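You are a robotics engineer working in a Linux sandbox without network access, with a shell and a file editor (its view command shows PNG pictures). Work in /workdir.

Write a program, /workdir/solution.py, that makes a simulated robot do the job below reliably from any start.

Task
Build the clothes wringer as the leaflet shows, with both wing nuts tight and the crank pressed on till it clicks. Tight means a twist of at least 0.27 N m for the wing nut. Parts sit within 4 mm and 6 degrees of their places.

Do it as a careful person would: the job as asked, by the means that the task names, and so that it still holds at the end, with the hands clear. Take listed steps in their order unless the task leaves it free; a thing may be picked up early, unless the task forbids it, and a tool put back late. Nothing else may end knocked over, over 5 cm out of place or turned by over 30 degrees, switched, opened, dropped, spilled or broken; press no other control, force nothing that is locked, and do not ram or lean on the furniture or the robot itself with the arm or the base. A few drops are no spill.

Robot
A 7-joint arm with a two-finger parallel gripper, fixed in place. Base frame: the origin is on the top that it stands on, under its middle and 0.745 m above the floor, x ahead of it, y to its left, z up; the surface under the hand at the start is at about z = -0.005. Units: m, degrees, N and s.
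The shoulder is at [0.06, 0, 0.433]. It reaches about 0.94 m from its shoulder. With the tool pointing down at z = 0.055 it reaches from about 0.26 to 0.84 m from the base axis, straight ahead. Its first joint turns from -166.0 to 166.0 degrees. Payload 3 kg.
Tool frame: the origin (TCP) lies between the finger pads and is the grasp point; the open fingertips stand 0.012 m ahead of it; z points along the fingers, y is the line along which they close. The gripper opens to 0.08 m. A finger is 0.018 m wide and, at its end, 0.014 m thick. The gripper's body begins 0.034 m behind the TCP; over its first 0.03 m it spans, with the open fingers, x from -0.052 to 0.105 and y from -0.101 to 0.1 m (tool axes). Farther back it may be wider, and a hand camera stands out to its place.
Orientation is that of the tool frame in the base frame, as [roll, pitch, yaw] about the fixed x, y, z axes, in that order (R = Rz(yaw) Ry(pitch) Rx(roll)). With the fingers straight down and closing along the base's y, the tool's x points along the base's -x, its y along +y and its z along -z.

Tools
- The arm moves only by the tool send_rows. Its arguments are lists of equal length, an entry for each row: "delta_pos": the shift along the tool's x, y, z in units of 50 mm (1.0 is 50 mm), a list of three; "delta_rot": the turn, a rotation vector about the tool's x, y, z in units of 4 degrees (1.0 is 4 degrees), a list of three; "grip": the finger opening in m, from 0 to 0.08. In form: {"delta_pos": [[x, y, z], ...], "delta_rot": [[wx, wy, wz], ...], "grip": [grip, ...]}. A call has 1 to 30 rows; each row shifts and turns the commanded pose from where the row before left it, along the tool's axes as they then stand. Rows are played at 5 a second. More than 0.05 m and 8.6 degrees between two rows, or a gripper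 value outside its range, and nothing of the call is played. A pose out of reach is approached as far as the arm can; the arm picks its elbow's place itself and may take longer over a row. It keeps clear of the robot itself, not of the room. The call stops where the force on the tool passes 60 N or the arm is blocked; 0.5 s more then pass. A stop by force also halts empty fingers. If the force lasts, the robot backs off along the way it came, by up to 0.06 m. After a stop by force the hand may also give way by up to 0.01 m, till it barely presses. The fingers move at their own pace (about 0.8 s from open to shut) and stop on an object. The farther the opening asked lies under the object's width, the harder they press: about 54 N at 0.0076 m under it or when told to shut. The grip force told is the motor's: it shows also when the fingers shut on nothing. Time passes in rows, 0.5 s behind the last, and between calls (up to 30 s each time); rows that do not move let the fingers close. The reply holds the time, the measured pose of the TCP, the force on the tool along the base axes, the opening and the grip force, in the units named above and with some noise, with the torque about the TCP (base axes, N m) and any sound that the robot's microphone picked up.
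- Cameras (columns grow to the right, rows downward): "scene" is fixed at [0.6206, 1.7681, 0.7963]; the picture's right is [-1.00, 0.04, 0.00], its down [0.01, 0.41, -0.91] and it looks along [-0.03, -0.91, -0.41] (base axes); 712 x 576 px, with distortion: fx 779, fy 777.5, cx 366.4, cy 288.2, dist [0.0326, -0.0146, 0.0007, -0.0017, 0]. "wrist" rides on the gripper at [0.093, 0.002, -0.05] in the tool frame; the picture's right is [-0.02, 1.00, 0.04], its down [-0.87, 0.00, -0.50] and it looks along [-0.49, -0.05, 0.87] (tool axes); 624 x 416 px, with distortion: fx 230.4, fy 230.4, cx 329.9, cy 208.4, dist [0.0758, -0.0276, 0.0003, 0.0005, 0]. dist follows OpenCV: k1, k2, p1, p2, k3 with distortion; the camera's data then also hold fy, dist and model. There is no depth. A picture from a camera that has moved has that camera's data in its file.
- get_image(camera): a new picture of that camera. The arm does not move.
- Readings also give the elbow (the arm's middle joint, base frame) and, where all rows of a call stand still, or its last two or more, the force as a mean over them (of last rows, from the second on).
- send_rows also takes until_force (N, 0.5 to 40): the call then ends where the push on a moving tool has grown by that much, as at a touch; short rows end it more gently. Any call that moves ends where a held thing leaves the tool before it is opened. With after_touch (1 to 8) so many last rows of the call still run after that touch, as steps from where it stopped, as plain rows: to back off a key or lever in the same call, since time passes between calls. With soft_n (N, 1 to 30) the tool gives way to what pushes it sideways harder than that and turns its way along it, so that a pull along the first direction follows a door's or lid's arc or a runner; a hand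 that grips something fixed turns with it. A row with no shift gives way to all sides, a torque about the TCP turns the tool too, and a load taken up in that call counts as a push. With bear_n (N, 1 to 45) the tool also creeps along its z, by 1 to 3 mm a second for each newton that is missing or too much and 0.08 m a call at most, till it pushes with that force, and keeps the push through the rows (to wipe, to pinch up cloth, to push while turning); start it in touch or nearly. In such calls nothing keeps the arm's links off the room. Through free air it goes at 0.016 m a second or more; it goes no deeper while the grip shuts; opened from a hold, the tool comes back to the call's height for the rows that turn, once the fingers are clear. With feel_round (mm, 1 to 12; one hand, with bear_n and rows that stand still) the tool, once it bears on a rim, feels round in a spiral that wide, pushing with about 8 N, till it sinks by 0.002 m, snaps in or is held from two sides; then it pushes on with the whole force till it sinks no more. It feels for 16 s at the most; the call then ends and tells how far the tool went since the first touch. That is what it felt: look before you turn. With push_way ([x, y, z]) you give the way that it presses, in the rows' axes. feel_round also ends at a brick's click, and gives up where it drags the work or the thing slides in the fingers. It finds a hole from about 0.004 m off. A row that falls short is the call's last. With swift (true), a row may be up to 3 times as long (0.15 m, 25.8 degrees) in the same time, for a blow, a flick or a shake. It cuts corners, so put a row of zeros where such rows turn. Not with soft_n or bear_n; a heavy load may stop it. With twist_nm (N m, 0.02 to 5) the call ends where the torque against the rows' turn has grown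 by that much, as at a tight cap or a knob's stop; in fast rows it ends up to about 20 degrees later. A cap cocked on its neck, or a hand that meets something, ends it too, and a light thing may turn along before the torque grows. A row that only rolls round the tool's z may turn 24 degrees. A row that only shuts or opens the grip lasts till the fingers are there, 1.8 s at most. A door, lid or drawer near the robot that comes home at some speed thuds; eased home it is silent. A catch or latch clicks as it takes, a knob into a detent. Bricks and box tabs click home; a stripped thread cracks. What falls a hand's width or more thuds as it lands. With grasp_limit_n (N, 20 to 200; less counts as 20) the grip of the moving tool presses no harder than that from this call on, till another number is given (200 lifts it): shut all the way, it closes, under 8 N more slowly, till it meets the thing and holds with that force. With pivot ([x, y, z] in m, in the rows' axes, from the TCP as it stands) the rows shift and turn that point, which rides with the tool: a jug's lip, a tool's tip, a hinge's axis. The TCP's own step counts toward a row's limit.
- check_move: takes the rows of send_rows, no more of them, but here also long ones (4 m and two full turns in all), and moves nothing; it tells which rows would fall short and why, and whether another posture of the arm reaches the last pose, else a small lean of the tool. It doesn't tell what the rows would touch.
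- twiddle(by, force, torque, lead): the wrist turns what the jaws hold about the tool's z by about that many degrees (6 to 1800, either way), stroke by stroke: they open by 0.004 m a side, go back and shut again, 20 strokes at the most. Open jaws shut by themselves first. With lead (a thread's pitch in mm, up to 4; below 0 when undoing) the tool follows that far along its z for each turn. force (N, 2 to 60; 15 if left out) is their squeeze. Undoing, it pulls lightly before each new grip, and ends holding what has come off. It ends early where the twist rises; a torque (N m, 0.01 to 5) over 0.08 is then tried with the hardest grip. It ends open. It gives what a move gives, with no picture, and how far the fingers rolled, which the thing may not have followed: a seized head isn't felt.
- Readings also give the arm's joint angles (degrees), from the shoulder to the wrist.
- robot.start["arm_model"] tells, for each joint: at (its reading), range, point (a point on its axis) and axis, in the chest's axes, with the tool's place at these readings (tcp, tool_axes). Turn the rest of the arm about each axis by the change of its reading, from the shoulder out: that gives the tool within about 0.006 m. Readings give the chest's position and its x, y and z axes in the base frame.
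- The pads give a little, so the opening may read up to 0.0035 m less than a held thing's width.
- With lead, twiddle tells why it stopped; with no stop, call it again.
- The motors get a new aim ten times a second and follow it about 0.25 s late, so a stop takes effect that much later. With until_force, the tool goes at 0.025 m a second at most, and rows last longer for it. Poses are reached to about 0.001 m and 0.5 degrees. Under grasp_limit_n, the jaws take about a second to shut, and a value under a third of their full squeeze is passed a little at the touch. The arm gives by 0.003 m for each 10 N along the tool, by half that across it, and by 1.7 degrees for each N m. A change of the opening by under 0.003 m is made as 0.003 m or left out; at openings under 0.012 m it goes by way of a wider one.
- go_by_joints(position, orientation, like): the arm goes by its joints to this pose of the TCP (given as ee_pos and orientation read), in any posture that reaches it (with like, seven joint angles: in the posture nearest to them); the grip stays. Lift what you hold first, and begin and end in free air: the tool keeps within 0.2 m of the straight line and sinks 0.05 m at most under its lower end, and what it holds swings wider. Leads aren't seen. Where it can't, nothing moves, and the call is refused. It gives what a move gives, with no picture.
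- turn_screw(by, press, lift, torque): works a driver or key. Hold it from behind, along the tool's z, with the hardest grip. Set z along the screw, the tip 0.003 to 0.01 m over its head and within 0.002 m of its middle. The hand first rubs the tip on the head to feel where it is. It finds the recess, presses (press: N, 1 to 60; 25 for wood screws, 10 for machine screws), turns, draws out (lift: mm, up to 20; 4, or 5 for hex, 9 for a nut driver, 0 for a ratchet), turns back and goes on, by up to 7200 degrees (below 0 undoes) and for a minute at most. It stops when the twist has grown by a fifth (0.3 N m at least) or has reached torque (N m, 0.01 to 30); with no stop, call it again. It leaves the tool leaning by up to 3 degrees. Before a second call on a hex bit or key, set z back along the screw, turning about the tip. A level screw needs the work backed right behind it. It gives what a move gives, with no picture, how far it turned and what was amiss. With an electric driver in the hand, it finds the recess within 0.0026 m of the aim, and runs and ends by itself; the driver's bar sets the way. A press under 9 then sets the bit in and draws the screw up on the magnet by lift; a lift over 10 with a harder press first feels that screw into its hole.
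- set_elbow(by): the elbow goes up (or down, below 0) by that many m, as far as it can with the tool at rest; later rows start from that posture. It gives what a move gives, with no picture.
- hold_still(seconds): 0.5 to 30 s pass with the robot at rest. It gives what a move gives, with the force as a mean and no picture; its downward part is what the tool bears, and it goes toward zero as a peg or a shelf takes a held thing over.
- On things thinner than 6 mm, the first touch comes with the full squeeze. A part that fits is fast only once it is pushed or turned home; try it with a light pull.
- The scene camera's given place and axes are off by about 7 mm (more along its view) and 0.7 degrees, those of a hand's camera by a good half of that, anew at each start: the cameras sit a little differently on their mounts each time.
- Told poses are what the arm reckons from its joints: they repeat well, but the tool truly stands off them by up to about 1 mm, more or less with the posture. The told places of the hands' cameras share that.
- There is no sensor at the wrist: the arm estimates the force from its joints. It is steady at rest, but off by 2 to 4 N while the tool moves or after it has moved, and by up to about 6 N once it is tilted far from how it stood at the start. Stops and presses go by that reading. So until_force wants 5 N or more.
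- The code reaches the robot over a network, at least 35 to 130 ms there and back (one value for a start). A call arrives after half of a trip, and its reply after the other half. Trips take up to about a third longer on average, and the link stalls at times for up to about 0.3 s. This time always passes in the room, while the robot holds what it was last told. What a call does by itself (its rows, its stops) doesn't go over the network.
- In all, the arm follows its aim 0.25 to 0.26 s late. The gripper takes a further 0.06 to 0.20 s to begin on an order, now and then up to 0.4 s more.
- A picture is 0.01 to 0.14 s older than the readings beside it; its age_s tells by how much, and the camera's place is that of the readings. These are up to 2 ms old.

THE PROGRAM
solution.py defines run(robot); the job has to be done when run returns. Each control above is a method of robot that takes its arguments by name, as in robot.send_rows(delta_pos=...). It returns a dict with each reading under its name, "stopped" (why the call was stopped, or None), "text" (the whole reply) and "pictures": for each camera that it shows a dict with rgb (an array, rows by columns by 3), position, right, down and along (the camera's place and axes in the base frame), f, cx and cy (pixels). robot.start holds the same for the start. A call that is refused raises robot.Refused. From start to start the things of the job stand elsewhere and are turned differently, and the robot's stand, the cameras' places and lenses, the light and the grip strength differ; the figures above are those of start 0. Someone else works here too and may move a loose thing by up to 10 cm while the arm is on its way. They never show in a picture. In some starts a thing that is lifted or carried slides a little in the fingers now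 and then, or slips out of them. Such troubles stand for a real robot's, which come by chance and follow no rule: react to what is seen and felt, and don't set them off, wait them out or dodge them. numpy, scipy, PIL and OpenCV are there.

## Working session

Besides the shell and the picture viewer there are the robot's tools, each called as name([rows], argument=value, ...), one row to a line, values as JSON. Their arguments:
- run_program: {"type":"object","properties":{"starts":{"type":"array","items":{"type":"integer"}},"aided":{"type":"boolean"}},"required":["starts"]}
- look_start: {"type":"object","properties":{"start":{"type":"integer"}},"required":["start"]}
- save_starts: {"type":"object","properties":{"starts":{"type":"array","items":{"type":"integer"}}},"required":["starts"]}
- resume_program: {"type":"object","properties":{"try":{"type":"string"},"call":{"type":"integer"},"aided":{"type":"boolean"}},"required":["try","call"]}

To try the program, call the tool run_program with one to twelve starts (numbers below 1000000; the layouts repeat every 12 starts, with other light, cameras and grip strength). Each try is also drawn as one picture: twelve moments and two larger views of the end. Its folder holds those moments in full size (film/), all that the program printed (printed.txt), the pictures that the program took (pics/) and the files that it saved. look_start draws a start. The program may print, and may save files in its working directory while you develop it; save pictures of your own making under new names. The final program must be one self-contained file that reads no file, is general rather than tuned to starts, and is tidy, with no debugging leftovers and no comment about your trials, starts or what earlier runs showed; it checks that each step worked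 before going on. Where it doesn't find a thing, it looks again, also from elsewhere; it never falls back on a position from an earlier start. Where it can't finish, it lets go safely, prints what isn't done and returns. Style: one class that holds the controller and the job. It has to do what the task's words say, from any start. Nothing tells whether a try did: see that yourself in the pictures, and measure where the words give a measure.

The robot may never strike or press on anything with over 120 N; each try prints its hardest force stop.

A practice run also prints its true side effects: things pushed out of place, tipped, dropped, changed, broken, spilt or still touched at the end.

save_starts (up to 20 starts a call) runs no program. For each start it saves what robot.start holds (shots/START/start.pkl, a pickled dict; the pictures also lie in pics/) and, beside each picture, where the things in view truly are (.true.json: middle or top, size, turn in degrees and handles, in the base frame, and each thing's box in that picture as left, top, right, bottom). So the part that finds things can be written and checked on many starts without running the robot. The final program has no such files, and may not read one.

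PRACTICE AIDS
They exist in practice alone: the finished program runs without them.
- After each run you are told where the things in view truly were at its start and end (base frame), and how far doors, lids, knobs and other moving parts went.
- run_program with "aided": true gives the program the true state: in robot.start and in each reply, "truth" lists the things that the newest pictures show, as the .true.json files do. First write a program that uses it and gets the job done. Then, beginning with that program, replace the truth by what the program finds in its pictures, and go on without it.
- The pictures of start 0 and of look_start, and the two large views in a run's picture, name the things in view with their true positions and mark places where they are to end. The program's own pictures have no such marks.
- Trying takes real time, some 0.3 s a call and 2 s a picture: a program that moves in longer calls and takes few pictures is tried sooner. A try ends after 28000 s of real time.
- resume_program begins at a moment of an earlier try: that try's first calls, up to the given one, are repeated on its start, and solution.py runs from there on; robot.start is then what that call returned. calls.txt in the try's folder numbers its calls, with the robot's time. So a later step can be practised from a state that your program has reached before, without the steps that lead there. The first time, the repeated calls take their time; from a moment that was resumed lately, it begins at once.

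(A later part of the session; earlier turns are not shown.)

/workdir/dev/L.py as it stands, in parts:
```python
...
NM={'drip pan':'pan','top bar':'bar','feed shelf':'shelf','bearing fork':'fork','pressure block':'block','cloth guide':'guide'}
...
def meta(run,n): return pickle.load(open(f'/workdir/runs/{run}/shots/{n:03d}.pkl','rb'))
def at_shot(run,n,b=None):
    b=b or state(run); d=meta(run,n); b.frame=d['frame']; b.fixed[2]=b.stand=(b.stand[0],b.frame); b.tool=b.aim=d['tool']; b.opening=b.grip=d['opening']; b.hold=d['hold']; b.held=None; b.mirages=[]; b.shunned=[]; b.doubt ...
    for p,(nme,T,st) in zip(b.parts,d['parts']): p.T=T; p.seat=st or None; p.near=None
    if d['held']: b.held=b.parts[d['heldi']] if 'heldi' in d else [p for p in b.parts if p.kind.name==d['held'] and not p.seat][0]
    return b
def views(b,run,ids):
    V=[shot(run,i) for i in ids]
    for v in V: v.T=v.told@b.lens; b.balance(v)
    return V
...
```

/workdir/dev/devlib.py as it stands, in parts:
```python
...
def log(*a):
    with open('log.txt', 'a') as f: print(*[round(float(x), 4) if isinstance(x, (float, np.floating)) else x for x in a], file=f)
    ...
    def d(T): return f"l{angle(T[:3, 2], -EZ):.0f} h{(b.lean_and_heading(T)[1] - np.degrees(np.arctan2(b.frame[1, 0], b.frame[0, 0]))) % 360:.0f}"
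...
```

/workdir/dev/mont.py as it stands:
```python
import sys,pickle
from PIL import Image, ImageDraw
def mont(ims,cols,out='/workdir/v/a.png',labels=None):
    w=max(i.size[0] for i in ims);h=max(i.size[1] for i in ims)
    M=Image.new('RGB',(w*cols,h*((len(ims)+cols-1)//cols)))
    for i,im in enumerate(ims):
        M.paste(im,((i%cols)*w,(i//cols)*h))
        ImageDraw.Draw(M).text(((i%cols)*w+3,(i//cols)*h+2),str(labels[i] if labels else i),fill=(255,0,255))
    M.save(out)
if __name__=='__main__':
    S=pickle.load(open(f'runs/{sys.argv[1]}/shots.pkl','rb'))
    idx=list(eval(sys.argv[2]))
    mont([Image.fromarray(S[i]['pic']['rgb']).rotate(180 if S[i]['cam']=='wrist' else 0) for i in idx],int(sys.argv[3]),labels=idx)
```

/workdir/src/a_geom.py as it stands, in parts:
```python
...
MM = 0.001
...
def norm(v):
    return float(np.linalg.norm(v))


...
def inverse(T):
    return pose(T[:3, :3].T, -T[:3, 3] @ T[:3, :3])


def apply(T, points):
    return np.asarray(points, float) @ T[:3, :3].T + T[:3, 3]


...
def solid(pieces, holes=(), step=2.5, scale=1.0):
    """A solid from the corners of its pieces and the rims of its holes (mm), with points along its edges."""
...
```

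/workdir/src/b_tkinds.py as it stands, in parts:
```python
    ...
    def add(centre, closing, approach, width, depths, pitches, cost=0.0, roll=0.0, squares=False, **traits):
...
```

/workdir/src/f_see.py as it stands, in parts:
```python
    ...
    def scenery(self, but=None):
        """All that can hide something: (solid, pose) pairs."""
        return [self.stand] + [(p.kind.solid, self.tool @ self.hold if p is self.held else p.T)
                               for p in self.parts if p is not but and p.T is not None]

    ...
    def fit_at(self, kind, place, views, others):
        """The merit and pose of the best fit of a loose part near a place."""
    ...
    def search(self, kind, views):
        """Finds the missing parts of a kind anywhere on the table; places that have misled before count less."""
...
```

View /tmp/v1.png

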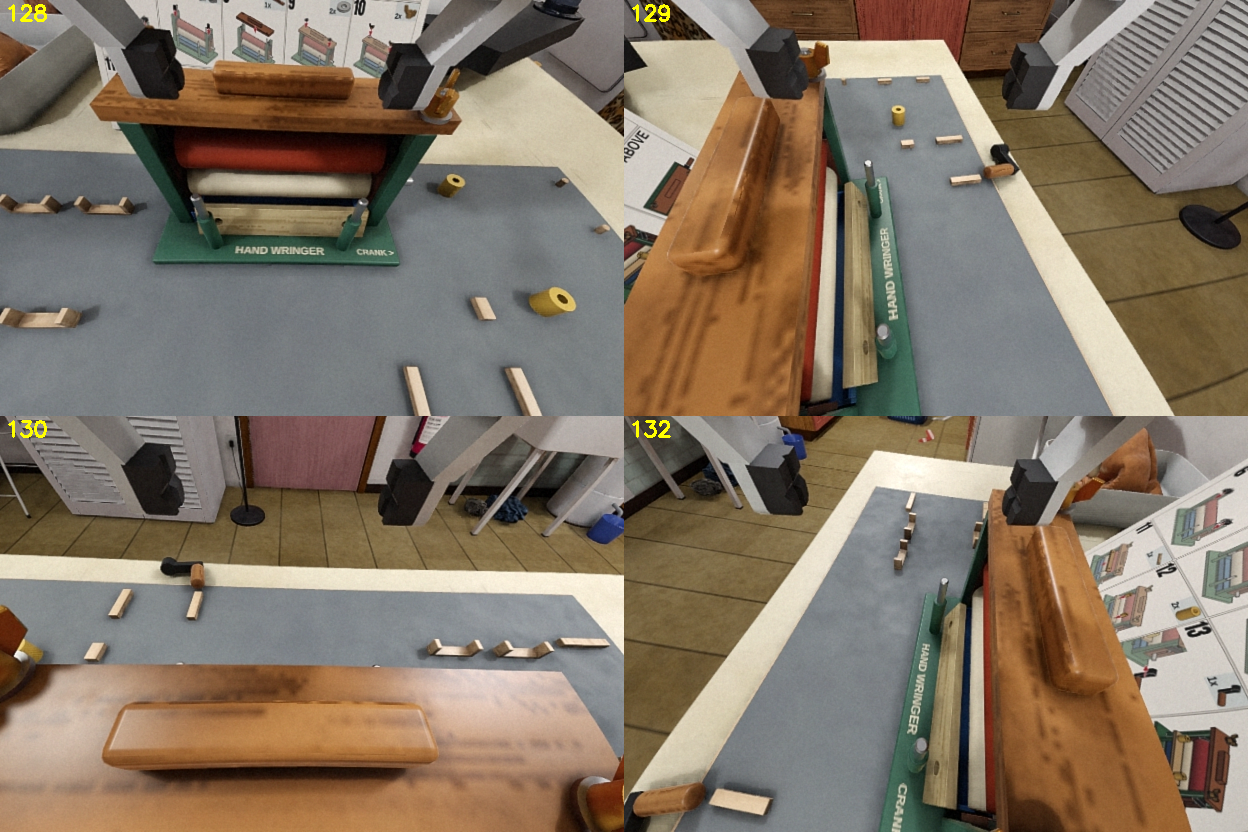

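View /tmp/v.png

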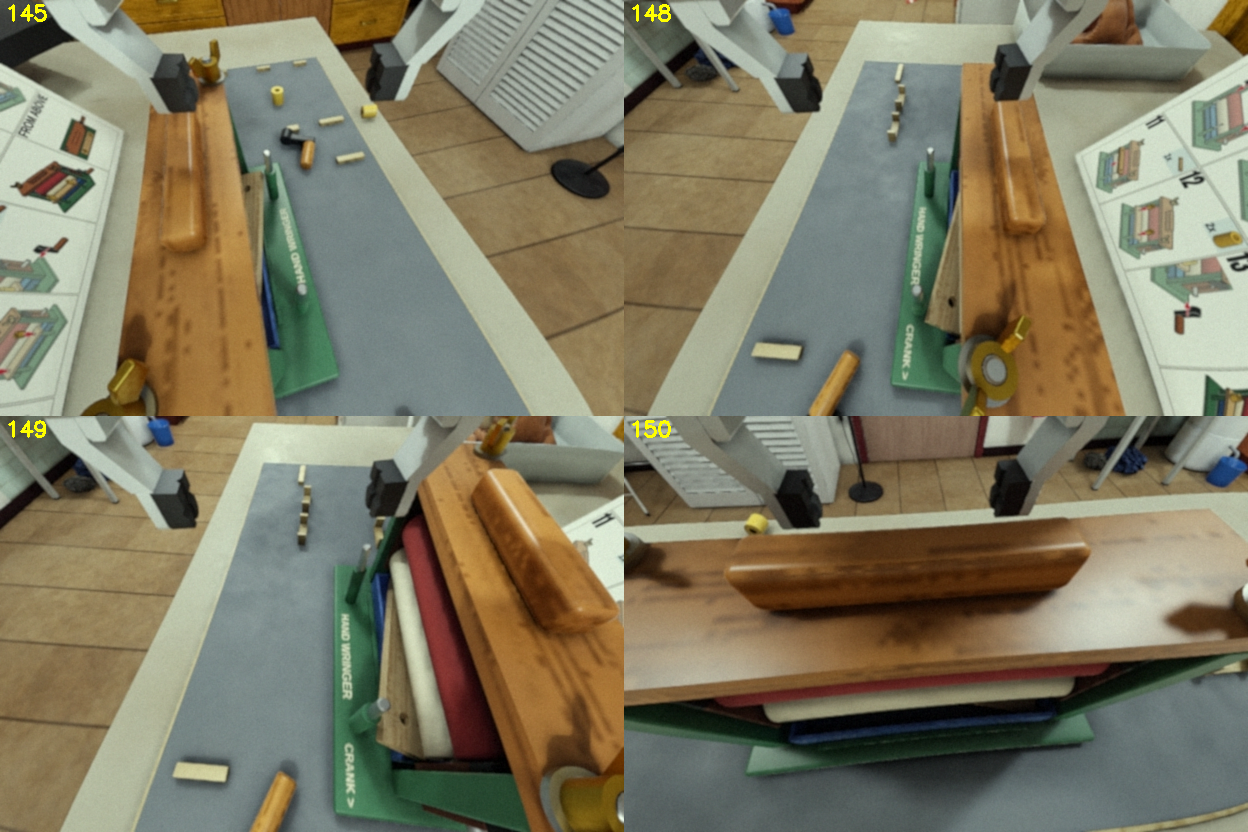

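```bash
cd /workdir && cat src/d_find.py; sed -n 95,194p src/b_tkinds.py
```

```text
def calibrate(views, frame, scale, lens, sigmas):
    """Fits the frame's pose, the kit's size and the true seat of the hand's camera to the frame and the pads."""
    spreads = np.r_[[20 * MM] * 3, np.radians([0.02, 0.02, 10]), [3 * MM] * 3, np.radians([0.25] * 3), 0.02]
    hold = np.diag(spreads ** -2.0)
    for sigma in sigmas:
        s, rows = solid(*frame_shape(), step=4, scale=scale), []
        for view in views:
            view.T = view.told @ lens
            whole = Record(**{**vars(view), "free": np.ones_like(view.free)})
            marks, along = pad_marks(view.opening)
            pads = edge_pixels(whole, apply(view.tool, marks), along @ view.tool[:3, :3].T)
            for seen, faint, fixed in ((outline(s, frame, view), 12, 1), (pads, 30, 0)):
                if len(seen[0]):
                    e = edge_terms(view, *seen, sigma, faint)
                    arm, sight, axes = e.points - frame[:3, 3], e.points - view.T[:3, 3], view.T[:3, :3]
                    rows.append((np.c_[e.gain * fixed, np.cross(arm, e.gain) * fixed, -e.gain @ axes,
                                       -np.cross(sight, e.gain) @ axes, np.sum(arm * e.gain, 1) * fixed],
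                                 e.place, e.trust))
        J, place, trust = (np.vstack(column) for column in zip(*rows))
        gone = np.r_[0, 0, 0, rotvec(swing(EZ, frame[:3, 2])), lens[:3, 3], rotvec(lens), 0]
        x = np.zeros(13)
        for _ in range(6):
            weight, offset = match_steps(place, trust, J @ x, sigma)
            weight = weight / sigma ** 2
            x = np.linalg.solve((J.T * weight) @ J + hold, J.T @ (weight * offset) - hold @ gone)
        frame = shift(x[:3]) @ about(frame[:3, 3], pose(rotation(x[3:6]), 0)) @ frame
        lens, scale = lens @ pose(rotation(x[9:12]), x[6:9]), scale * (1 + x[12])
    for view in views:
        view.T = view.told @ lens
    return frame, scale, lens


def views_of(place, radius, views, count=5):
    """The nearest views that show most of a ball."""
    rim = place + np.array([EX, EY, -EX, -EY, 0 * EZ]) * min(radius * 0.7, 0.025)
    shown = [v for v in views
             if in_sight(v, project(v, rim)).sum() >= 4 and norm(v.T[:3, 3] - place) < 0.35 + 2 * radius]
    return sorted(shown, key=lambda v: norm(v.T[:3, 3] - place))[:count]


def polish(s, starts, views, others, worth):
    """The pose of most worth reached from the given ones, also by tipping the best of them or sliding it along."""
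    def fitted(T):
        T = refine(s, T, views, (2.5, 2, 1.5, 1, 0.7), others)
        return worth(T), T

    best = max(map(fitted, starts), key=lambda found: found[0])
    for _ in range(3):
        T = best[1]
        arms = np.ptp(s.corners, axis=0)
        tipped = [T @ about(s.middle, turn(axis, sign * min(16, 0.9 / np.delete(arms, k).max())))
                  for k, axis in enumerate(np.eye(3)) for sign in SIDES]
        along = np.outer(np.linspace(-0.2, 0.2, 61) * arms.max(), T[:3, arms.argmax()])
        slid = best_shift(s, T, views, along, 2, others, 300)[1]
        other = max(map(fitted, tipped + [slid]), key=lambda found: found[0])
        settled, best = other[0] < best[0] + 0.015, max(best, other, key=lambda found: found[0])
        if settled:
            break
    return best[1]


def resting(s, down):
    """The pose of a solid that lies over the origin with the given direction down."""
    T = swing(down, -EZ)
    return shift(-np.r_[apply(T, s.middle)[:2], apply(T, s.corners)[:, 2].min()]) @ T


def rough_poses(kind, place, views, others, reach, floors):
    """Scored poses, best first, of a part that rests near a place on one of the floors (heights)."""
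    s, found = kind.solid, []
    step = 4 * MM if kind.large else 2 * MM
    shifts = grid(reach, step, floors)
    leaning = [(unit([0, 1, -1]), 360)] if kind.large and len(kind.rests) > 1 else []
    for down, period in kind.rests + leaning:
        lying = resting(s, down)
        for heading in range(0, period, 5 if kind.large else 12):
            T = shift(place * [1, 1, 0] + EZ * np.mean(floors)) @ turn(EZ, heading) @ lying
            found.append(best_shift(s, T, views, shifts - EZ * np.mean(floors), 3 if kind.large else 2, others, 40))
    return sorted(found, key=lambda f: -f[0])


def nearest_rest(kind, T):
    """The direction that would point down if the part lay in the rest that is nearest to its pose."""
    downs = [down for down, _ in kind.rests]
    if kind.tube or "roller" in kind.name:
        downs = [unit(-T[2, :3] * (np.abs(down) if down[2] else 1 - EZ)) for down in downs]
    return T[:3, :3] @ max(downs + [down * [-1, -1, 1] for down in downs], key=lambda down: -T[2, :3] @ down)


def sight_frame(view):
    """The rough pose of the frame, the green thing on the table, in one view; None if it doesn't show."""
    s = solid(*frame_shape(), step=5)
    r, g, b = np.moveaxis(np.log(cv2.GaussianBlur(view.rgb.astype(np.float32), (0, 0), 1) + 8), 2, 0)
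    eye, places = view.T[:3, 3], []
    for green, blue in ((0.3, -0.08), (0.3, 0.08), (0.18, 0.0), (0.4, 0.25)):
        _, _, stats, centres = cv2.connectedComponentsWithStats(((g - r > green) & (b - g < blue)).astype(np.uint8))
        for k in np.argsort(-stats[1:, 4])[:4] + 1:
            ray = view.T[:3, :3] @ camera_rays(view, centres[k])[0]
            place = (eye + ray * (0.04 - eye[2]) / ray[2]) * [1, 1, 0.1]
            new = all(norm(place - other) > 0.04 for other in places)
            if new and ray[2] < 0 and 0.3 < norm(place) < 0.85 and stats[k, 4] > 80:
                places.append(place)
    shifts = grid(0.11, 0.006)
    rough = sorted((best_shift(s, shift(place) @ turn(EZ, a), [view], shifts, 3, most=150)
                    for place in places for a in range(0, 360, 4)), key=lambda f: -f[0])
    fits = [refine(s, best_shift(s, T, [view], shifts / 3, 3, most=150)[1], [view], (5, 4, 3, 2, 1.3),
                   slack=(np.eye(3), (50, 50, 3, 0.02, 0.02, 30))) for _, T in rough[:12]]
    score, frame = max(((support(s, T, [view]), T) for T in fits), key=lambda f: f[0], default=(0, None))
    return frame if score > 0.33 else None
    elif name == "washer":
        add((0, 0, 1.5), EY, -EZ, 21.2, [8, 9.5], steep[:3])
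        add((0, 0, 1.5), EY, -EZ, 21.2, [12.5], steep[:1], 2, grounded=True)
        add_by_tips(EZ * 3, 1.5, EY, -EZ, 21.2, (10, -10, 20, -20, 30, -30), 3)
    elif name == "bar":
        for x in (0, 18, -18, 34, -34):
            add((x, 0, 22), EY, -EZ, 16.2, [6.5, 9], steep, abs(x) / 25)
            for roll in (10, -10):
                add((x, 0, 22), EY, -EZ, 17.2, [9, 11, 13], steep, 2.5 + abs(x) / 25, roll, True, fits=False)
            for roll in (14, -14, 20, -20, 25, -25):
                _, closing, up = turn(EX, roll)[:3, :3].T
                edge = np.array([x, -27.6 * np.sign(roll), 17.5 * abs(closing[2]) / scale + 0.7])
                reach = (np.array([x, 8.1 * np.sign(roll), 26.5]) - edge) @ closing
                add_by_tips(edge + closing * reach / 2, 0, closing, -up, abs(reach), (0, 12, -12, 24, -24),
                            abs(roll) / 3, firm=False)
        for side in SIDES:
            for roll in (0, 18, -18, 26, -26):
                add((0, -20, 5.7), side * EZ, EY, 11.4 + abs(roll) / 8, [4], steep[:5], 2 + abs(roll) / 10, roll, True,
                    fits=False)
        for x in (0, 62, -62, 82, -82, 102, -102):
            add((x, 0, 6), EY, -EZ, 55.2, [9, 13], steep[:1] + steep[3:] + slanted[:4], 2 + abs(x) / 25, fits=False)
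    elif name == "nut":
        add((0, 0, 8), EY, -EZ, 14.9, [6], steep[:5])
        add((0, 0, 19), EX, -EZ, 37.7, [2], steep[:5], 1)
        for tips in unit([[x, y, 0] for x in SIDES for y in (0, 0.3, -0.3)]):
            for down in (cross(EZ, tips), cross(tips, EZ)):
                add_by_tips(EZ * 18 + down * 4, 1.5, tips, down, 37.7 - 3 * abs(tips[1]), (0, 20, -20) + slanted[:6], 1)
    elif name == "shelf":
        for x in (0, 20, -20, 36, -36):
            for roll in (14, -14, 0):
                add((x, 0, 4.2), EY, -EZ, 35.3 if roll else 34.3, [7.5, 9.5], steep[:5], abs(x) / 25, roll)
        for x in (0, 35, -35, 58, -58, 78, -78):
            add_by_tips(np.array([x, 0, 5.7]), 4.2, EY, -EZ, 34.3, (0, 15, -15, 30, -30, 45, -45), 2 + abs(x) / 25)
            for side in SIDES:
                add((x, -11, 4.2), side * EZ, EY, 8.4, [4], steep[:5], 1 + abs(x) / 25, fits=False)
    elif name == "crank":
        for side in SIDES:
            add((0, 0, 12), side * EY, -EZ, 19.4, [3, 6], (24, 31, 38, 45, 52, -24, -31, -38, -45, -52))
            for closing in (EX, EY):
                add((37, 0, 50), side * closing, -EZ, 16.7, [4, 8], (0, 16, -16) + slanted + across, 1, fits=False)
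            add((37, 0, 50), side * EX, -EZ, 16.7, [9.5], (42, -42), 1.5, fits=False)
            for up in SIDES:
                add((3, 0, 9.45), side * EZ, up * EY, 18.9, [4], (0, 16, -16), 2, fits=False)
    return found


def pinches(s, T):
    """Ways to pinch a part from above however it lies, deepest first. It may turn between the pads."""
    points, found = apply(T, s.points), []
    flat = np.ptp(points[:, 2]) < 6 * MM
    for heading in range(0, 360, 15):
        for aside in (0, 5, -5):
            over = shift(points.mean(0)) @ turn(EZ, heading) @ turn(EY, 180) @ at_mm(aside, 0, 0)
            x, y, _ = apply(inverse(over), points).T
            low, high = (end(y[np.abs(x) < 10 * MM]) for end in (np.min, np.max))
            beside = [x[beyond] for beyond in (y < low - MM, y > high + MM) if beyond.any()]
            wedged = any(sides.min() < 0 < sides.max() for sides in beside)
            if high - low > 0.066 or wedged:
                continue
            middle = inverse(T) @ over @ shift(EY * (low + high) / 2)
            found += [Record(G=(G := middle @ turn(EY, pitch) @ at_mm(0, 0, -depth)), H=G, width=high - low,
                             cost=(depth / 7) ** 3 + abs(aside) / 5 + len(beside) + (abs(pitch) > 40),
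                             fits=False, firm=False, grounded=flat and depth > 10)
                      for pitch in (0, 20, -20, 38, -38, 50, -50) for depth in (5, 7.5, 10, 12.5)]
    return sorted(found, key=lambda grasp: grasp.cost)


def lookalikes(kind, T):
    """The poses in which a part looks as it does at T; a round one that lies is turned with its x about down."""
    if not kind.tube and "roller" not in kind.name:
        return [T] if kind.name == "crank" else [T, T @ turn(EZ, 180)]
    flip = about(kind.solid.middle, turn(EX, 180))
    if abs(T[2, 2]) > 0.7:
        return [(T if T[2, 2] > 0 else T @ flip) @ turn(EZ, a) for a in range(0, 360, 15)]
    T = T @ turn(EZ, np.degrees(np.arctan2(-T[2, 1], -T[2, 0])))
    ends = [T] if kind.name == "drive roller" else [T, T @ flip]
    return [P @ turn(EZ, a) for P in ends for a in (0, 10, -10, 20, -20)]


def unspun(kind, T, like):
    """The pose T, but for a round part without the turn about its own axis that sets it apart from the other pose."""
    if not kind.tube and "roller" not in kind.name:
        return T
    return pose(swing(like[:3, 2], T[:3, 2])[:3, :3] @ like[:3, :3], T[:3, 3])


def backward(T):
    """The way up for the tool at T that keeps to the plane of the pads."""
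    return unit(EZ - T[:3, 1] * T[2, 1])


def outward(T):
    """The way along the pads that leads away from the robot's plinth, for a tool that stands beside it; else zero."""
    way = unit(T[:3, 3] * [1, 1, 0]) * (np.abs(T[:2, 3]).max() < 0.25)
    return way - T[:3, 1] * (T[:3, 1] @ way)


def backed(T, length):
    """The tool's pose on the way to or from a grasp, so far above it."""
    return shift(backward(T) * length + outward(T) * max(0, length - 14 * MM)) @ T
```

```bash
cd /workdir && sed -n 41,200p dev/L.py | cut -c1-220; cat dev/t_fol.py | head -30; cat dev/ed.py
```

```text
def fitdims(build,P,free,inst,sigmas=(3,2,1.5,1,.7,.6,.6),posew=.3,step=2):
    for sg in sigmas:
        pc,ho=build(Record(**P)); c0=np.vstack(pc+[h for h,_ in ho]); D=[]
        for k in free:
            a,b=build(Record(**{**P,k:P[k]+.01})); D.append((np.vstack(a+[h for h,_ in b])-c0)/.01*MM)
        n=len(free)+6*len(inst); Js=[];Pl=[];Tr=[]
        for i,o in enumerate(inst):
            s=o.s=solid(pc,ho,step=step,scale=o.scale); f,g,sh=s.src; o.mid=apply(o.T,s.middle)
            for v in o.views:
                seen=outline(s,o.T,v,getattr(o,'others',()))
                if not len(seen[0]): continue
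                idx=v.index[v.kept]; e=edge_terms(v,*seen,sg); J=np.zeros((len(idx),n))
                for k,d in enumerate(D): J[:,k]=(((d[f]*(1-sh)+d[g]*sh)[idx]@o.T[:3,:3].T*o.scale)*e.gain).sum(1)
                b=len(free)+6*i; J[:,b:b+3]=e.gain*MM; J[:,b+3:b+6]=np.cross(e.points-o.mid,e.gain)*.01
                Js.append(J);Pl.append(e.place);Tr.append(e.trust)
        J=np.vstack(Js);Pl=np.vstack(Pl);Tr=np.vstack(Tr);x=np.zeros(n)
        reg=np.ones(n)*posew; reg[:len(free)]=max(1,20*(sg-1)**2)
        for it in range(6):
            w,r=match_steps(Pl,Tr,J@x,sg); x=np.linalg.solve((J.T*w)@J+np.diag(reg),J.T@(w*r))
        for k,name in enumerate(free): P[name]=P[name]+float(x[k])
        for i,o in enumerate(inst):
            b=len(free)+6*i; o.T=shift(x[b:b+3]*MM)@about(o.mid,pose(rotation(x[b+3:b+6]*.01),0))@o.T
    print('w',w.mean().round(3),'rms',np.sqrt((w*(r-J@x)**2).sum()/w.sum()).round(3),{k:round(P[k],2) for k in free})
    for o in inst: o.s=solid(*build(Record(**P)),step=step,scale=o.scale)
    return P

NM={'drip pan':'pan','top bar':'bar','feed shelf':'shelf','bearing fork':'fork','pressure block':'block','cloth guide':'guide'}
def nm(t): return NM.get(t['name'],t['name'].split()[-1] if 'roller' not in t['name'] else t['name'])
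def builder7(k):
    V,F,sc=load7(k); b=WringerBuilder(Record(start=pickle.load(open(f'/workdir/runs/007_start{k}/info.pkl','rb'))['start'])); b.scale,b.lens=sc,V[0].lens; b.set_scene(F); b.steps=b.seats()
    for v in V: b.balance(v)
    return b,V
def why(b,T,opening,things):
    a=b.posture(T); r=[]
    if not np.isfinite(b.strain(T)): r.append(f'arm(b{a.bend:.0f},s{a.spare/MM:.0f})')
    names=['table','board','frame','rests','robot','back']+[next(p.kind.name for p in b.parts if p.T is t[1]) for t in things[6:]]
    for n,piece,least in zip('PFF',b.hand(T,opening),(2.5,.4,.4)):
        for m,t in zip(names,things):
            g=gap(piece,t,.005)/MM
            if g<least: r.append(f'{n}:{m}{g:.1f}')
    return ','.join(r[:3]) or 'OK'
def whypick(b,p,most=10):
    R=[]
    for g in p.kind.grasps:
        for T in lookalikes(p.kind,p.T):
            H=T@g.G; l=angle(H[:3,2],-EZ)
            if l<60 and (abs(H[2,1])<.3 or p.kind.name in('bar','block','crank')): R.append(f'w{g.width/MM:.0f}l{l*np.sign(H[2,0]):.0f} '+why(b,H,g.width+.006,b.obstacles(p)))
    print(p.kind.name,apply(inverse(b.frame),p.T[:3,3])/MM,'down',-p.T[2,:3],' | '.join(sorted(R,key=len)[:most]))
def state(run,call=None):
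    f=f'/workdir/runs/{run}/states/{call:04d}.pkl' if call else sorted(glob.glob(f'/workdir/runs/{run}/states/*.pkl'))[-1]
    b=WringerBuilder.__new__(WringerBuilder); b.__dict__.update(pickle.load(open(f,'rb'))[0]); F=b.frame; b.set_scene(b.site); b.frame=F;  b.fixed[2]=b.stand=(b.stand[0],F)
    for p in b.parts+b.steps: p.kind=b.kinds[p.kind.name]; p.felt=p.confirmed=p.sought=False
    b.body=solid([b.palm.pieces[0]/MM],step=50); b.doubted=[]
    return b
def meta(run,n): return pickle.load(open(f'/workdir/runs/{run}/shots/{n:03d}.pkl','rb'))
def at_shot(run,n,b=None):
    b=b or state(run); d=meta(run,n); b.frame=d['frame']; b.fixed[2]=b.stand=(b.stand[0],b.frame); b.tool=b.aim=d['tool']; b.opening=b.grip=d['opening']; b.hold=d['hold']; b.held=None; b.mirages=[]; b.shunned=[]; b.doubt
    for p,(nme,T,st) in zip(b.parts,d['parts']): p.T=T; p.seat=st or None; p.near=None
    if d['held']: b.held=b.parts[d['heldi']] if 'heldi' in d else [p for p in b.parts if p.kind.name==d['held'] and not p.seat][0]
    return b
def views(b,run,ids):
    V=[shot(run,i) for i in ids]
    for v in V: v.T=v.told@b.lens; b.balance(v)
    return V
def first(run): return state(run,int(sorted(os.listdir(f'/workdir/runs/{run}/states'))[0][:4]))
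def nsurvey(run): return open(f'/workdir/runs/{run}/log.txt').read().split('== CHECK')[0].count('  shot')
exec('def describe'+open('/workdir/dev/devlib.py').read().split('def describe')[1].split('def show')[0])
def pics(run):
    """(call, time, picture) of a final-build run"""
    C=[l.split() for l in open(f'/workdir/runs/{run}/calls.txt') if 'get_image' in l]
    P=sorted(glob.glob(f'/workdir/runs/{run}/pics/*wrist.png'),key=lambda f:int(f.split('/')[-1].split('_')[0]))[1:]
    return [(int(c[0]),float(c[1]),p) for c,p in zip(C,P)]
def fview(b,p,opening=.08):
    v=make_view({**json.load(open(p[:-3]+'json')),'rgb':np.array(Image.open(p).convert('RGB'))}); v.T,v.tool,v.opening,v.id=v.told@b.lens,v.told@inverse(b.mount),opening,0; b.balance(v); return v
def rebuild(run):
    b=WringerBuilder(Record(start=pickle.load(open(f'/workdir/shots/{run.split("start")[1]}/start.pkl','rb')))); P=pics(run)
    b.approach_frame=lambda a:fview(b,P[0][2]); b.look_from=lambda s:[fview(b,p[2]) for p in P[1:14]]
    V=b.find_frame(0); b.steps=b.seats(); b.parts=[Record(kind=k,T=None,seat=None,near=None,felt=False,confirmed=False,sought=False) for k in b.kinds.values() for _ in range(k.count)]
    return b,V,P
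def true_error(*a): return ''
def show(*a): pass
from L import *
import L,re
rng=np.random.default_rng(0); out=[]; L.log=lambda *a:out.append(a)
cases=[]
for r in sorted(glob.glob('/workdir/runs/0[45][1249]_start*')):
    if not os.path.exists(r+'/log.txt'): continue
    ids=[]; step=-1
    for l in open(r+'/log.txt'):
        if l.startswith('== CHECK'): step=int(l.split()[2])
        if l.startswith('  shot'): ids.append(int(l.split()[1]))
        if l.startswith('follow 3'): cases.append((step,r[14:],ids[-3:]))
cases.sort(); print(len(cases),[c[0] for c in cases])
seen={}
for step,run,ids in cases:
    seen[step]=seen.get(step,0)+1
    if seen[step]>3: continue
    b=at_shot(run,ids[-1]); V=views(b,run,ids); b.look_round=lambda *a:V; F=b.frame; line=''; t=time.process_time()
    for d,a in ((0,0),(15,5),(35,18),(60,25),(100,5)):
        b=at_shot(run,ids[-1],b); T=F@turn(EZ,(u:=rng.uniform(0,360)))@at_mm(d,0,0)@turn(EZ,-u+a*rng.choice([-1,1]))
        for p in b.parts:
            if p.seat: p.T=T@inverse(F)@p.T
        b.frame=T; b.fixed[2]=b.stand=(b.stand[0],T); out.clear(); b.follow_frame()
        line+=f' | {norm((b.frame-F)[:3,3])/MM:.1f} {turn_between(b.frame,F):.1f} {out[0][1][0]}>{max(out[0][1])}'
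    print(step,run,line,round((time.process_time()-t)/5,1),flush=True)
def sub(p,a,b,new):
    p='/workdir/'+p; s=open(p).read(); i=s.index(a); j=s.index(b,i) if b else len(s); open(p,'w').write(s[:i]+new+s[j:])
def rep(p,*pairs):
    p='/workdir/'+p; s=open(p).read()
    for a,b in zip(pairs[::2],pairs[1::2]):
        assert a in s,(p,a); s=s.replace(a,b)
    open(p,'w').write(s)
```

```bash
cd /workdir && cat > dev/t_dr.py <<'E'
import re,glob,sys,numpy as np,collections
n=0; C=collections.Counter(); F=[]; tries=0
for f in sorted(glob.glob('/workdir/runs/0[3-9]*/log.txt')):
    t=open(f).read()
    if 'resumed' in t[:300] or '== CHECK' not in t: continue
    inj='INJECT' in t; tries+=not inj
    steps=t.split('== CHECK ')[1:]
    for k,s in enumerate(steps):
        ok=k<len(steps)-1
        ms=list(re.finditer(r' at (\[[^\]]*\])[^\n]*\n(?:SHORT[^\n]*\n)?(DROPPED|ASKEW) (\D+) ',s))
        for m in ms:
            if m[2]=='DROPPED': C[inj,m[3]]+=1
        if not ok and not s.startswith('18'): F.append((f[14:-8],inj,s[:2],[(m[2][0],m[3],m[1]) for m in ms][-1:]))
print(tries,sorted(C.items()))
for x in F: print(*x)
E
python dev/t_dr.py
```

```text
85 [((False, 'bar'), 9), ((False, 'block'), 6), ((False, 'crank'), 11), ((False, 'fork'), 7), ((False, 'guide'), 8), ((False, 'nut'), 12), ((False, 'pan'), 3), ((False, 'shelf'), 5), ((False, 'spring'), 4), ((False, 'washer'), 3), ((True, 'bar'), 5), ((True, 'block'), 12), ((True, 'crank'), 5), ((True, 'drive roller'), 3), ((True, 'fork'), 12), ((True, 'guide'), 14), ((True, 'nut'), 13), ((True, 'pan'), 7), ((True, 'shelf'), 2), ((True, 'spring'), 12), ((True, 'top roller'), 6), ((True, 'washer'), 12)]
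048_start200 False 0  []
048_start201 False 0  []
048_start202 False 0  []
048_start203 False 0  []
048_start204 False 0  []
048_start205 False 0  []
048_start206 False 0  []
048_start207 False 0  []
048_start208 False 0  []
048_start209 False 0  []
048_start210 False 0  []
048_start211 False 0  []
051_start307 False 12 []
052_start313 False 16 [('D', 'guide', '[ 270.4 -140.4   57.7]')]
056_start330 False 17 []
```

```bash
cd /workdir && sed -n 1,60p src/b_tkinds.py; grep -n "def covered" -A14 src/c_vision.py; grep -n "def unblocked" -A16 src/c_vision.py; grep -n "def support" -A16 src/c_vision.py; grep -n "def colour_map" -A24 src/c_vision.py
```

```text
def kit(scale, hand):
    """The kinds of part. rests: which way is down, in the part's axes, and the turn after which it looks the same.

    A washer or a large part lies as its first rest tells, unless it has fallen.
    """
    upright, on_side, still = (-EZ, 180), (EX, 180), (-EZ, 1)
    table = {
        "pan": (1, "blue", pan_shape(), [upright, (EZ, 180), (EY, 360), (EX, 360)]),
        "top roller": (1, "red", roller_shape(118.2), [on_side]),
        "bar": (1, "brown", bar_shape(), [upright, (EY, 360), (unit([0, 0.61, 0.79]), 360)]),
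        "drive roller": (1, "pale", roller_shape(DRIVE_END), [(EX, 360)]),
        "shelf": (1, "wood", shelf_shape(), [upright, (EY, 180)]),
        "fork": (2, "red", fork_shape(), [upright, (EX, 360), (EY, 360), (EZ, 180)]),
        "guide": (2, "yellow", tube_shape(10.43, 3.9, 22.8), [still, on_side]),
        "crank": (1, "black and brown", crank_shape(), [(unit([0.21, 0, -1]), 360), (EY, 360), (-EY, 360)]),
        "nut": (2, "brass", nut_shape(), [upright] + [(unit([x, 1, 0]), 360) for x in (0, 0.33, -0.33)]),
        "block": (2, "black", block_shape(), [upright, (EX, 360), (EY, 360)]),
        "washer": (2, "steel and pale", tube_shape(10.6, 3.9, 3.0), [still, on_side]),
        "spring": (2, "steel", tube_shape(7.1, 4.9, 20.7), [still, on_side])}
    kinds = {}
    for name, (count, colour, shape, rests) in table.items():
        large = np.ptp(np.vstack(shape[0]), axis=0).max() > 100
        s = solid(*shape, step=4 if large else 2, scale=scale)
        clear = [grasp for grasp in grasps(name, scale)
                 if all(gap(piece, (s, np.eye(4)), MM) > 0.8 * MM for piece in hand(grasp.G, grasp.width + 12 * MM))]
        kinds[name] = Record(name=name, count=count, colour=colour, large=large, tube=rests[0] is still, solid=s,
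                             rests=rests[:1] if large or name == "washer" else rests, falls=rests, grasps=clear,
                             hunts=0)
    coils = [(circle(6.2, z), side * EZ) for z in (6, 10.3, 14.7) for side in SIDES]
    kinds["spring"].solid.pattern = solid([rod(6.2, 2, 18.7)], coils, step=2, scale=scale)
    thin = kinds["washer"].solid
    thin.left = thin.right = np.sign(thin.points - thin.middle) * EZ
    return kinds


def grasps(name, scale):
    """The ways to hold a kind of part.

    G is the tool's pose in the part's axes as the fingers close, and H once the part is lifted. fits: it may go into
    its seat so. firm: it sits in the fingers just so. grounded: the fingertips go down till they touch the table.
    """
    found = []

    def add(centre, closing, approach, width, depths, pitches, cost=0.0, roll=0.0, squares=False, **traits):
        base = pose(np.array([cross(closing, approach), closing, approach]).T, np.array(centre) * scale * MM)
        for rank, depth in enumerate(depths):
            for pitch in pitches:
                G, H = (base @ turn(EX, r) @ turn(EY, pitch) @ at_mm(0, 0, -depth)
                        for r in (roll, 0 if squares else roll))
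                found.append(Record(G=G, H=H, width=width * scale * MM, cost=cost + 0.4 * rank,
                                    **{"fits": True, "firm": True, "grounded": False, **traits}))

    def add_by_tips(point, under, closing, down, width, leans, cost, **traits):
        """Grasps in which the pads close on a given point with their lowest corners so far under it."""
        for lean in leans:
            tipped, level = turn(closing, lean)[:3, :3], cross(down, closing)
            lowest = point + under * (down + (level / np.tan(np.radians(2 * lean)) if lean else 0))
            corner = 8.7 / scale * np.sign(lean) * (tipped @ level)
206:def covered(view, things):
207-    """The pixels that any of the (solid, pose) pairs covers."""
208-    key = b"".join(T.tobytes() for _, T in things)
209-    if view.maps.get("things") != key:
210-        view.maps.update(things=key, covered=np.any([silhouette(view, s, T, 2) for s, T in things], axis=0))
211-    return view.maps["covered"]
212-
213-
214-def ramp(value, low, high):
215-    return np.clip((value - low) / (high - low), 0, 1)
216-
217-
218-def colour_map(view, colour):
219-    """How much each pixel looks like the colour (0 to 1), judged against the grey of the kit's board."""
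220-    if colour not in view.maps:
50:def unblocked(view, points, others):
51-    """Which points none of the other (solid, pose) pairs hides."""
52-    eye, clear = view.T[:3, 3], np.ones(len(points), bool)
53-    reach = np.linalg.norm(points - eye, axis=1)
54-    rays = (points - eye) / reach[:, None]
55-    for s, T in others:
56-        middle = apply(T, s.middle) - eye
57-        ahead = rays @ middle
58-        near = clear & (middle @ middle - ahead ** 2 < s.radius ** 2) & (ahead < reach + s.radius)
59-        if near.any():
60-            back = inverse(T)
61-            clear[near] = ~hidden(s, apply(back, points[near]), apply(back, eye))
62-    return clear
63-
64-
65-def edge_pixels(view, points, along, others=()):
66-    """Those of the edge points that a view shows: their places, pixels and normals in the picture."""
136:def support(s, T, views, others=(), spread=0):
137-    """The share of the solid's visible edges, and more loosely of the pattern on it, that the pictures bear out."""
138-    found = [edge_response(view, *outline(s, T, view, others)[1:], spread) for view in views]
139-    share = float(np.concatenate(found).sum() / (sum(map(len, found)) + 0.05 * len(s.points)))
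140-    return (share + support(s.pattern, T, views, others, 2)) / 2 if s.pattern else share
141-
142-
143-def best_shift(s, T, views, shifts, spread, others=(), most=60):
144-    """Tries the pose at each of the shifts; gives the best score and pose."""
145-    total, count = np.zeros(len(shifts)), 6
146-    for view in views:
147-        points, pixels, normals = outline(s.pattern or s, T, view, others)
148-        few = np.linspace(0, len(points) - 1, min(most, len(points))).astype(int)
149-        slopes = (project(view, points[few, None] + np.eye(3) * MM) - pixels[few, None]) / MM
150-        moved = (shifts @ slopes.transpose(1, 0, 2).reshape(3, -1)).reshape(len(shifts), -1, 2)
151-        total += edge_response(view, pixels[few] + moved, normals[few], spread).sum(1)
152-        count += len(few)
218:def colour_map(view, colour):
219-    """How much each pixel looks like the colour (0 to 1), judged against the grey of the kit's board."""
220-    if colour not in view.maps:
221-        r, g, b = np.moveaxis(np.log(cv2.GaussianBlur(view.rgb.astype(np.float32), (0, 0), 0.8) + 8) - view.grey, 2, 0)
222-        red, yellow = r - g, g - b
223-        warm, plain = red + yellow, ramp(np.abs(red) + np.abs(yellow), 0.4, 0.25)
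224-        black, brown = ramp(g, -0.45, -0.85) * plain, ramp(red, 0.1, 0.18) * ramp(warm, 0.24, 0.36)
225-        slope = cv2.magnitude(*(cv2.Sobel(view.tone[..., 0], -1, dx, 1 - dx) for dx in (1, 0)))
226-        busy = ramp(cv2.medianBlur(cv2.convertScaleAbs(slope, alpha=2.5), 11).astype(np.float32), 30, 130)
227-        pale, steel = ramp(g, 0.1, 0.3) * view.board, busy * plain * ramp(g, -1.2, -0.6)
228-        found = {"blue": ramp(warm, -0.15, -0.35), "red": ramp(red, 0.28, 0.42),
229-                 "brown": brown * ramp(red, 0.6, 0.45), "yellow": ramp(yellow - red, 0.15, 0.4),
230-                 "brass": ramp(yellow, 0.25, 0.45) * ramp(yellow - red, 0.05, 0.25),
231-                 "wood": ramp(warm + 0.12 * view.board, 0.24, 0.34) * ramp(warm, 0.7, 0.55) * ramp(g, -0.5, -0.2),
232-                 "black": black, "black and brown": np.maximum(black, brown), "pale": pale, "steel": steel,
233-                 "steel and pale": np.maximum(steel, pale * ramp(warm, 0.3, 0.2))}[colour]
234-        view.maps[colour] = (found * 255).astype(np.uint8)
235-    return view.maps[colour]
```

```bash
cd /workdir/dev && cat > t_sh.py <<'E'
from L import *
for run,ids in (('056_start323',[128,129,130,131]),('056_start325',[144,145,146,147]),('056_start325',[151,152,153,154]),('056_start325',[144,148,149,150])):
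    b=at_shot(run,ids[-1]); V=views(b,run,ids); k=b.kinds['shelf']; k.rests=k.falls
    for p in b.parts:
        if p.kind is k: p.T=None
    tr=[t for t in meta(run,ids[0])['truth'] if 'shelf' in t['name']]
    print(run,[ (apply(inverse(b.frame),np.array(t['centre']))/MM,t['tilt']) for t in tr],[ (apply(inverse(b.frame),v.T[:3,3])/MM).round() for v in V])
    for y in (-35,-60):
        t=time.process_time(); m,T=b.fit_at(k,apply(b.frame,np.array([0,y,24])*MM),V,b.scenery())
        print(y,round(m,2),T is not None and (apply(inverse(b.frame)@T,k.solid.middle)/MM,(inverse(b.frame)@T)[:3,0],T[2,:3],b.terms),round(time.process_time()-t,1))
E
python t_sh.py
```

```text
056_start323 [(array([  1.04, -32.73,  27.8 ]), 111)] [array([   0., -166.,  242.]), array([-91., -59., 241.]), array([ -0.,  17., 242.]), array([ 91., -59., 242.])]
-35 0.5 (array([ -2.64, -12.44,  28.9 ]), array([ 1., -0.,  0.]), array([ 0.  , -0.94,  0.35]), (0.72, 0.0, 0.0)) 1.6
-60 0.52 (array([  2.01, -32.22,  28.71]), array([-1.,  0.,  0.]), array([ 0.  , -0.93,  0.37]), (0.74, 0.0, 0.0)) 1.7
056_start325 [(array([  0.08, -10.41,  31.15]), 20)] [array([  -2., -158.,  256.]), array([-98., -40., 256.]), array([  2.,  40., 257.]), array([ 98., -43., 256.])]
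-35 0.44 (array([ -0.61, -10.75,  30.61]), array([ 0.97, -0.2 ,  0.11]), array([ 0.11, -0.43,  0.9 ]), (0.63, 0.0, 0.0)) 2.0
-60 0.36 (array([ -4.8 , -26.69,  25.42]), array([ 0.99, -0.11, -0.06]), array([-0.06, -1.  ,  0.07]), (0.51, 0.0, 0.0)) 1.7
056_start325 [(array([  0.08, -10.41,  31.15]), 20)] [array([ 99., -35., 255.]), array([  2.,  47., 256.]), array([-96., -33., 256.]), array([  -1., -150.,  256.])]
-35 0.34 (array([ -4.91, -27.77,  27.07]), array([ 0.99, -0.11, -0.06]), array([-0.06, -1.  ,  0.04]), (0.49, 0.0, 0.0)) 1.8
-60 0.36 (array([ -5.28, -26.49,  24.81]), array([ 0.99, -0.13, -0.04]), array([-0.04, -1.  ,  0.04]), (0.51, 0.0, 0.0)) 1.6
056_start325 [(array([  0.08, -10.41,  31.15]), 20)] [array([  -2., -158.,  256.]), array([ 98., -43., 256.]), array([ 98., -95., 229.]), array([  1.,  49., 204.])]
-35 0.44 (array([ -0.93, -10.52,  30.55]), array([ 0.97, -0.21,  0.12]), array([ 0.12, -0.42,  0.9 ]), (0.63, 0.0, 0.0)) 2.0
-60 0.29 (array([-10.54, -40.62,  23.6 ]), array([-0.98,  0.2 , -0.09]), array([-0.09, -0.31,  0.95]), (0.42, 0.0, 0.0)) 1.7
```

```bash
cd /workdir/dev && cat > t_dr2.py <<'E'
from L import *
import re
NM.update({'coil spring':'spring','steel washer':'washer','wringer crank':'crank','wing nut':'nut'})
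rows=[]
for f in sorted(glob.glob('/workdir/runs/0[2-9]*/log.txt')):
    run=f[14:-8]; t=open(f).read().split('\n')
    for i,l in enumerate(t):
        if l.startswith('DROPPED'):
            name=re.match(r'DROPPED (\D+) ',l)[1]
            at=next((re.search(r' at (\[[^\]]*\])',x)[1] for x in t[i::-1] if x.startswith('  play')),None)
            ids=[int(x.split()[1]) for x in t[i:i+40] if x.startswith('  shot')][:4]
            at=np.array(at[1:-1].split(),float)
            if abs(at[0])>150 or at[1]<-100: continue
            P=set()
            for n in ids:
                try: d=meta(run,n)
                except: continue
                for q in d.get('truth') or []:
                    if NM.get(q['name'],q['name'])==name:
                        c=np.array(q['centre'])
                        if all(T is None or nme!=name or norm(T[:3,3]-c)>.04 for nme,T,_ in d['parts']): P.add(tuple((apply(inverse(d['frame']),c)/MM).round().astype(int).tolist())+(q['tilt'],))
            print(run,'inj' if any('INJECT' in x for x in t[i-4:i]) else 'nat',name,at.round().astype(int),ids[:1],sorted(P)[:2])
E
python t_dr2.py
```

```text
030_start24 inj guide [100 -80 175] [137] []
030_start26 inj fork [134  -9 251] [22] [(148, 59, 18, 103)]
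030_start30 inj pan [-30 -35 212] [17] [(0, -36, 69, 84)]
030_start31 inj spring [143  -2 196] [73] [(205, 4, 9, 0)]
030_start33 inj fork [124   2 287] [22] [(171, -18, 12, 90)]
043_start52 nat shelf [-20 -62 114] [8] [(3, -42, 29, 90)]
044_start61 nat pan [-35 -82 194] [16] [(-29, -69, 20, 7)]
044_start61 inj top roller [-46 -24 219] [46] [(-28, -30, 85, 130)]
044_start62 inj top roller [-74 -33 211] [44] [(27, -109, 46, 109)]
044_start62 inj guide [ 79 -63 193] [120] [(82, -64, 85, 0)]
044_start62 inj guide [ 68 -57 227] [133] [(10, -33, 89, 129), (115, -95, 11, 180)]
044_start66 inj drive roller [ 17 -17 266] [37] [(-8, -16, 85, 118)]
044_start67 inj pan [-30 -35 189] [17] [(-14, -91, 15, 14)]
044_start70 inj pan [-47 -60 177] [17] [(-27, -127, 10, 180)]
044_start70 inj guide [ 66 -54 191] [218] [(-79, -82, 9, 90)]
051_start309 nat guide [123 -26 217] [100] [(147, -13, 11, 0)]
052_start315 nat spring [-104  -66  159] [68] [(-104, -112, 10, 0)]
052_start315 nat spring [-105  -59  175] [74] [(-102, -89, 7, 90)]
056_start323 nat shelf [  0 -75 140] [128] [(1, -33, 28, 111)]
056_start325 nat shelf [  0 -59 117] [144] [(0, -10, 31, 20)]
```

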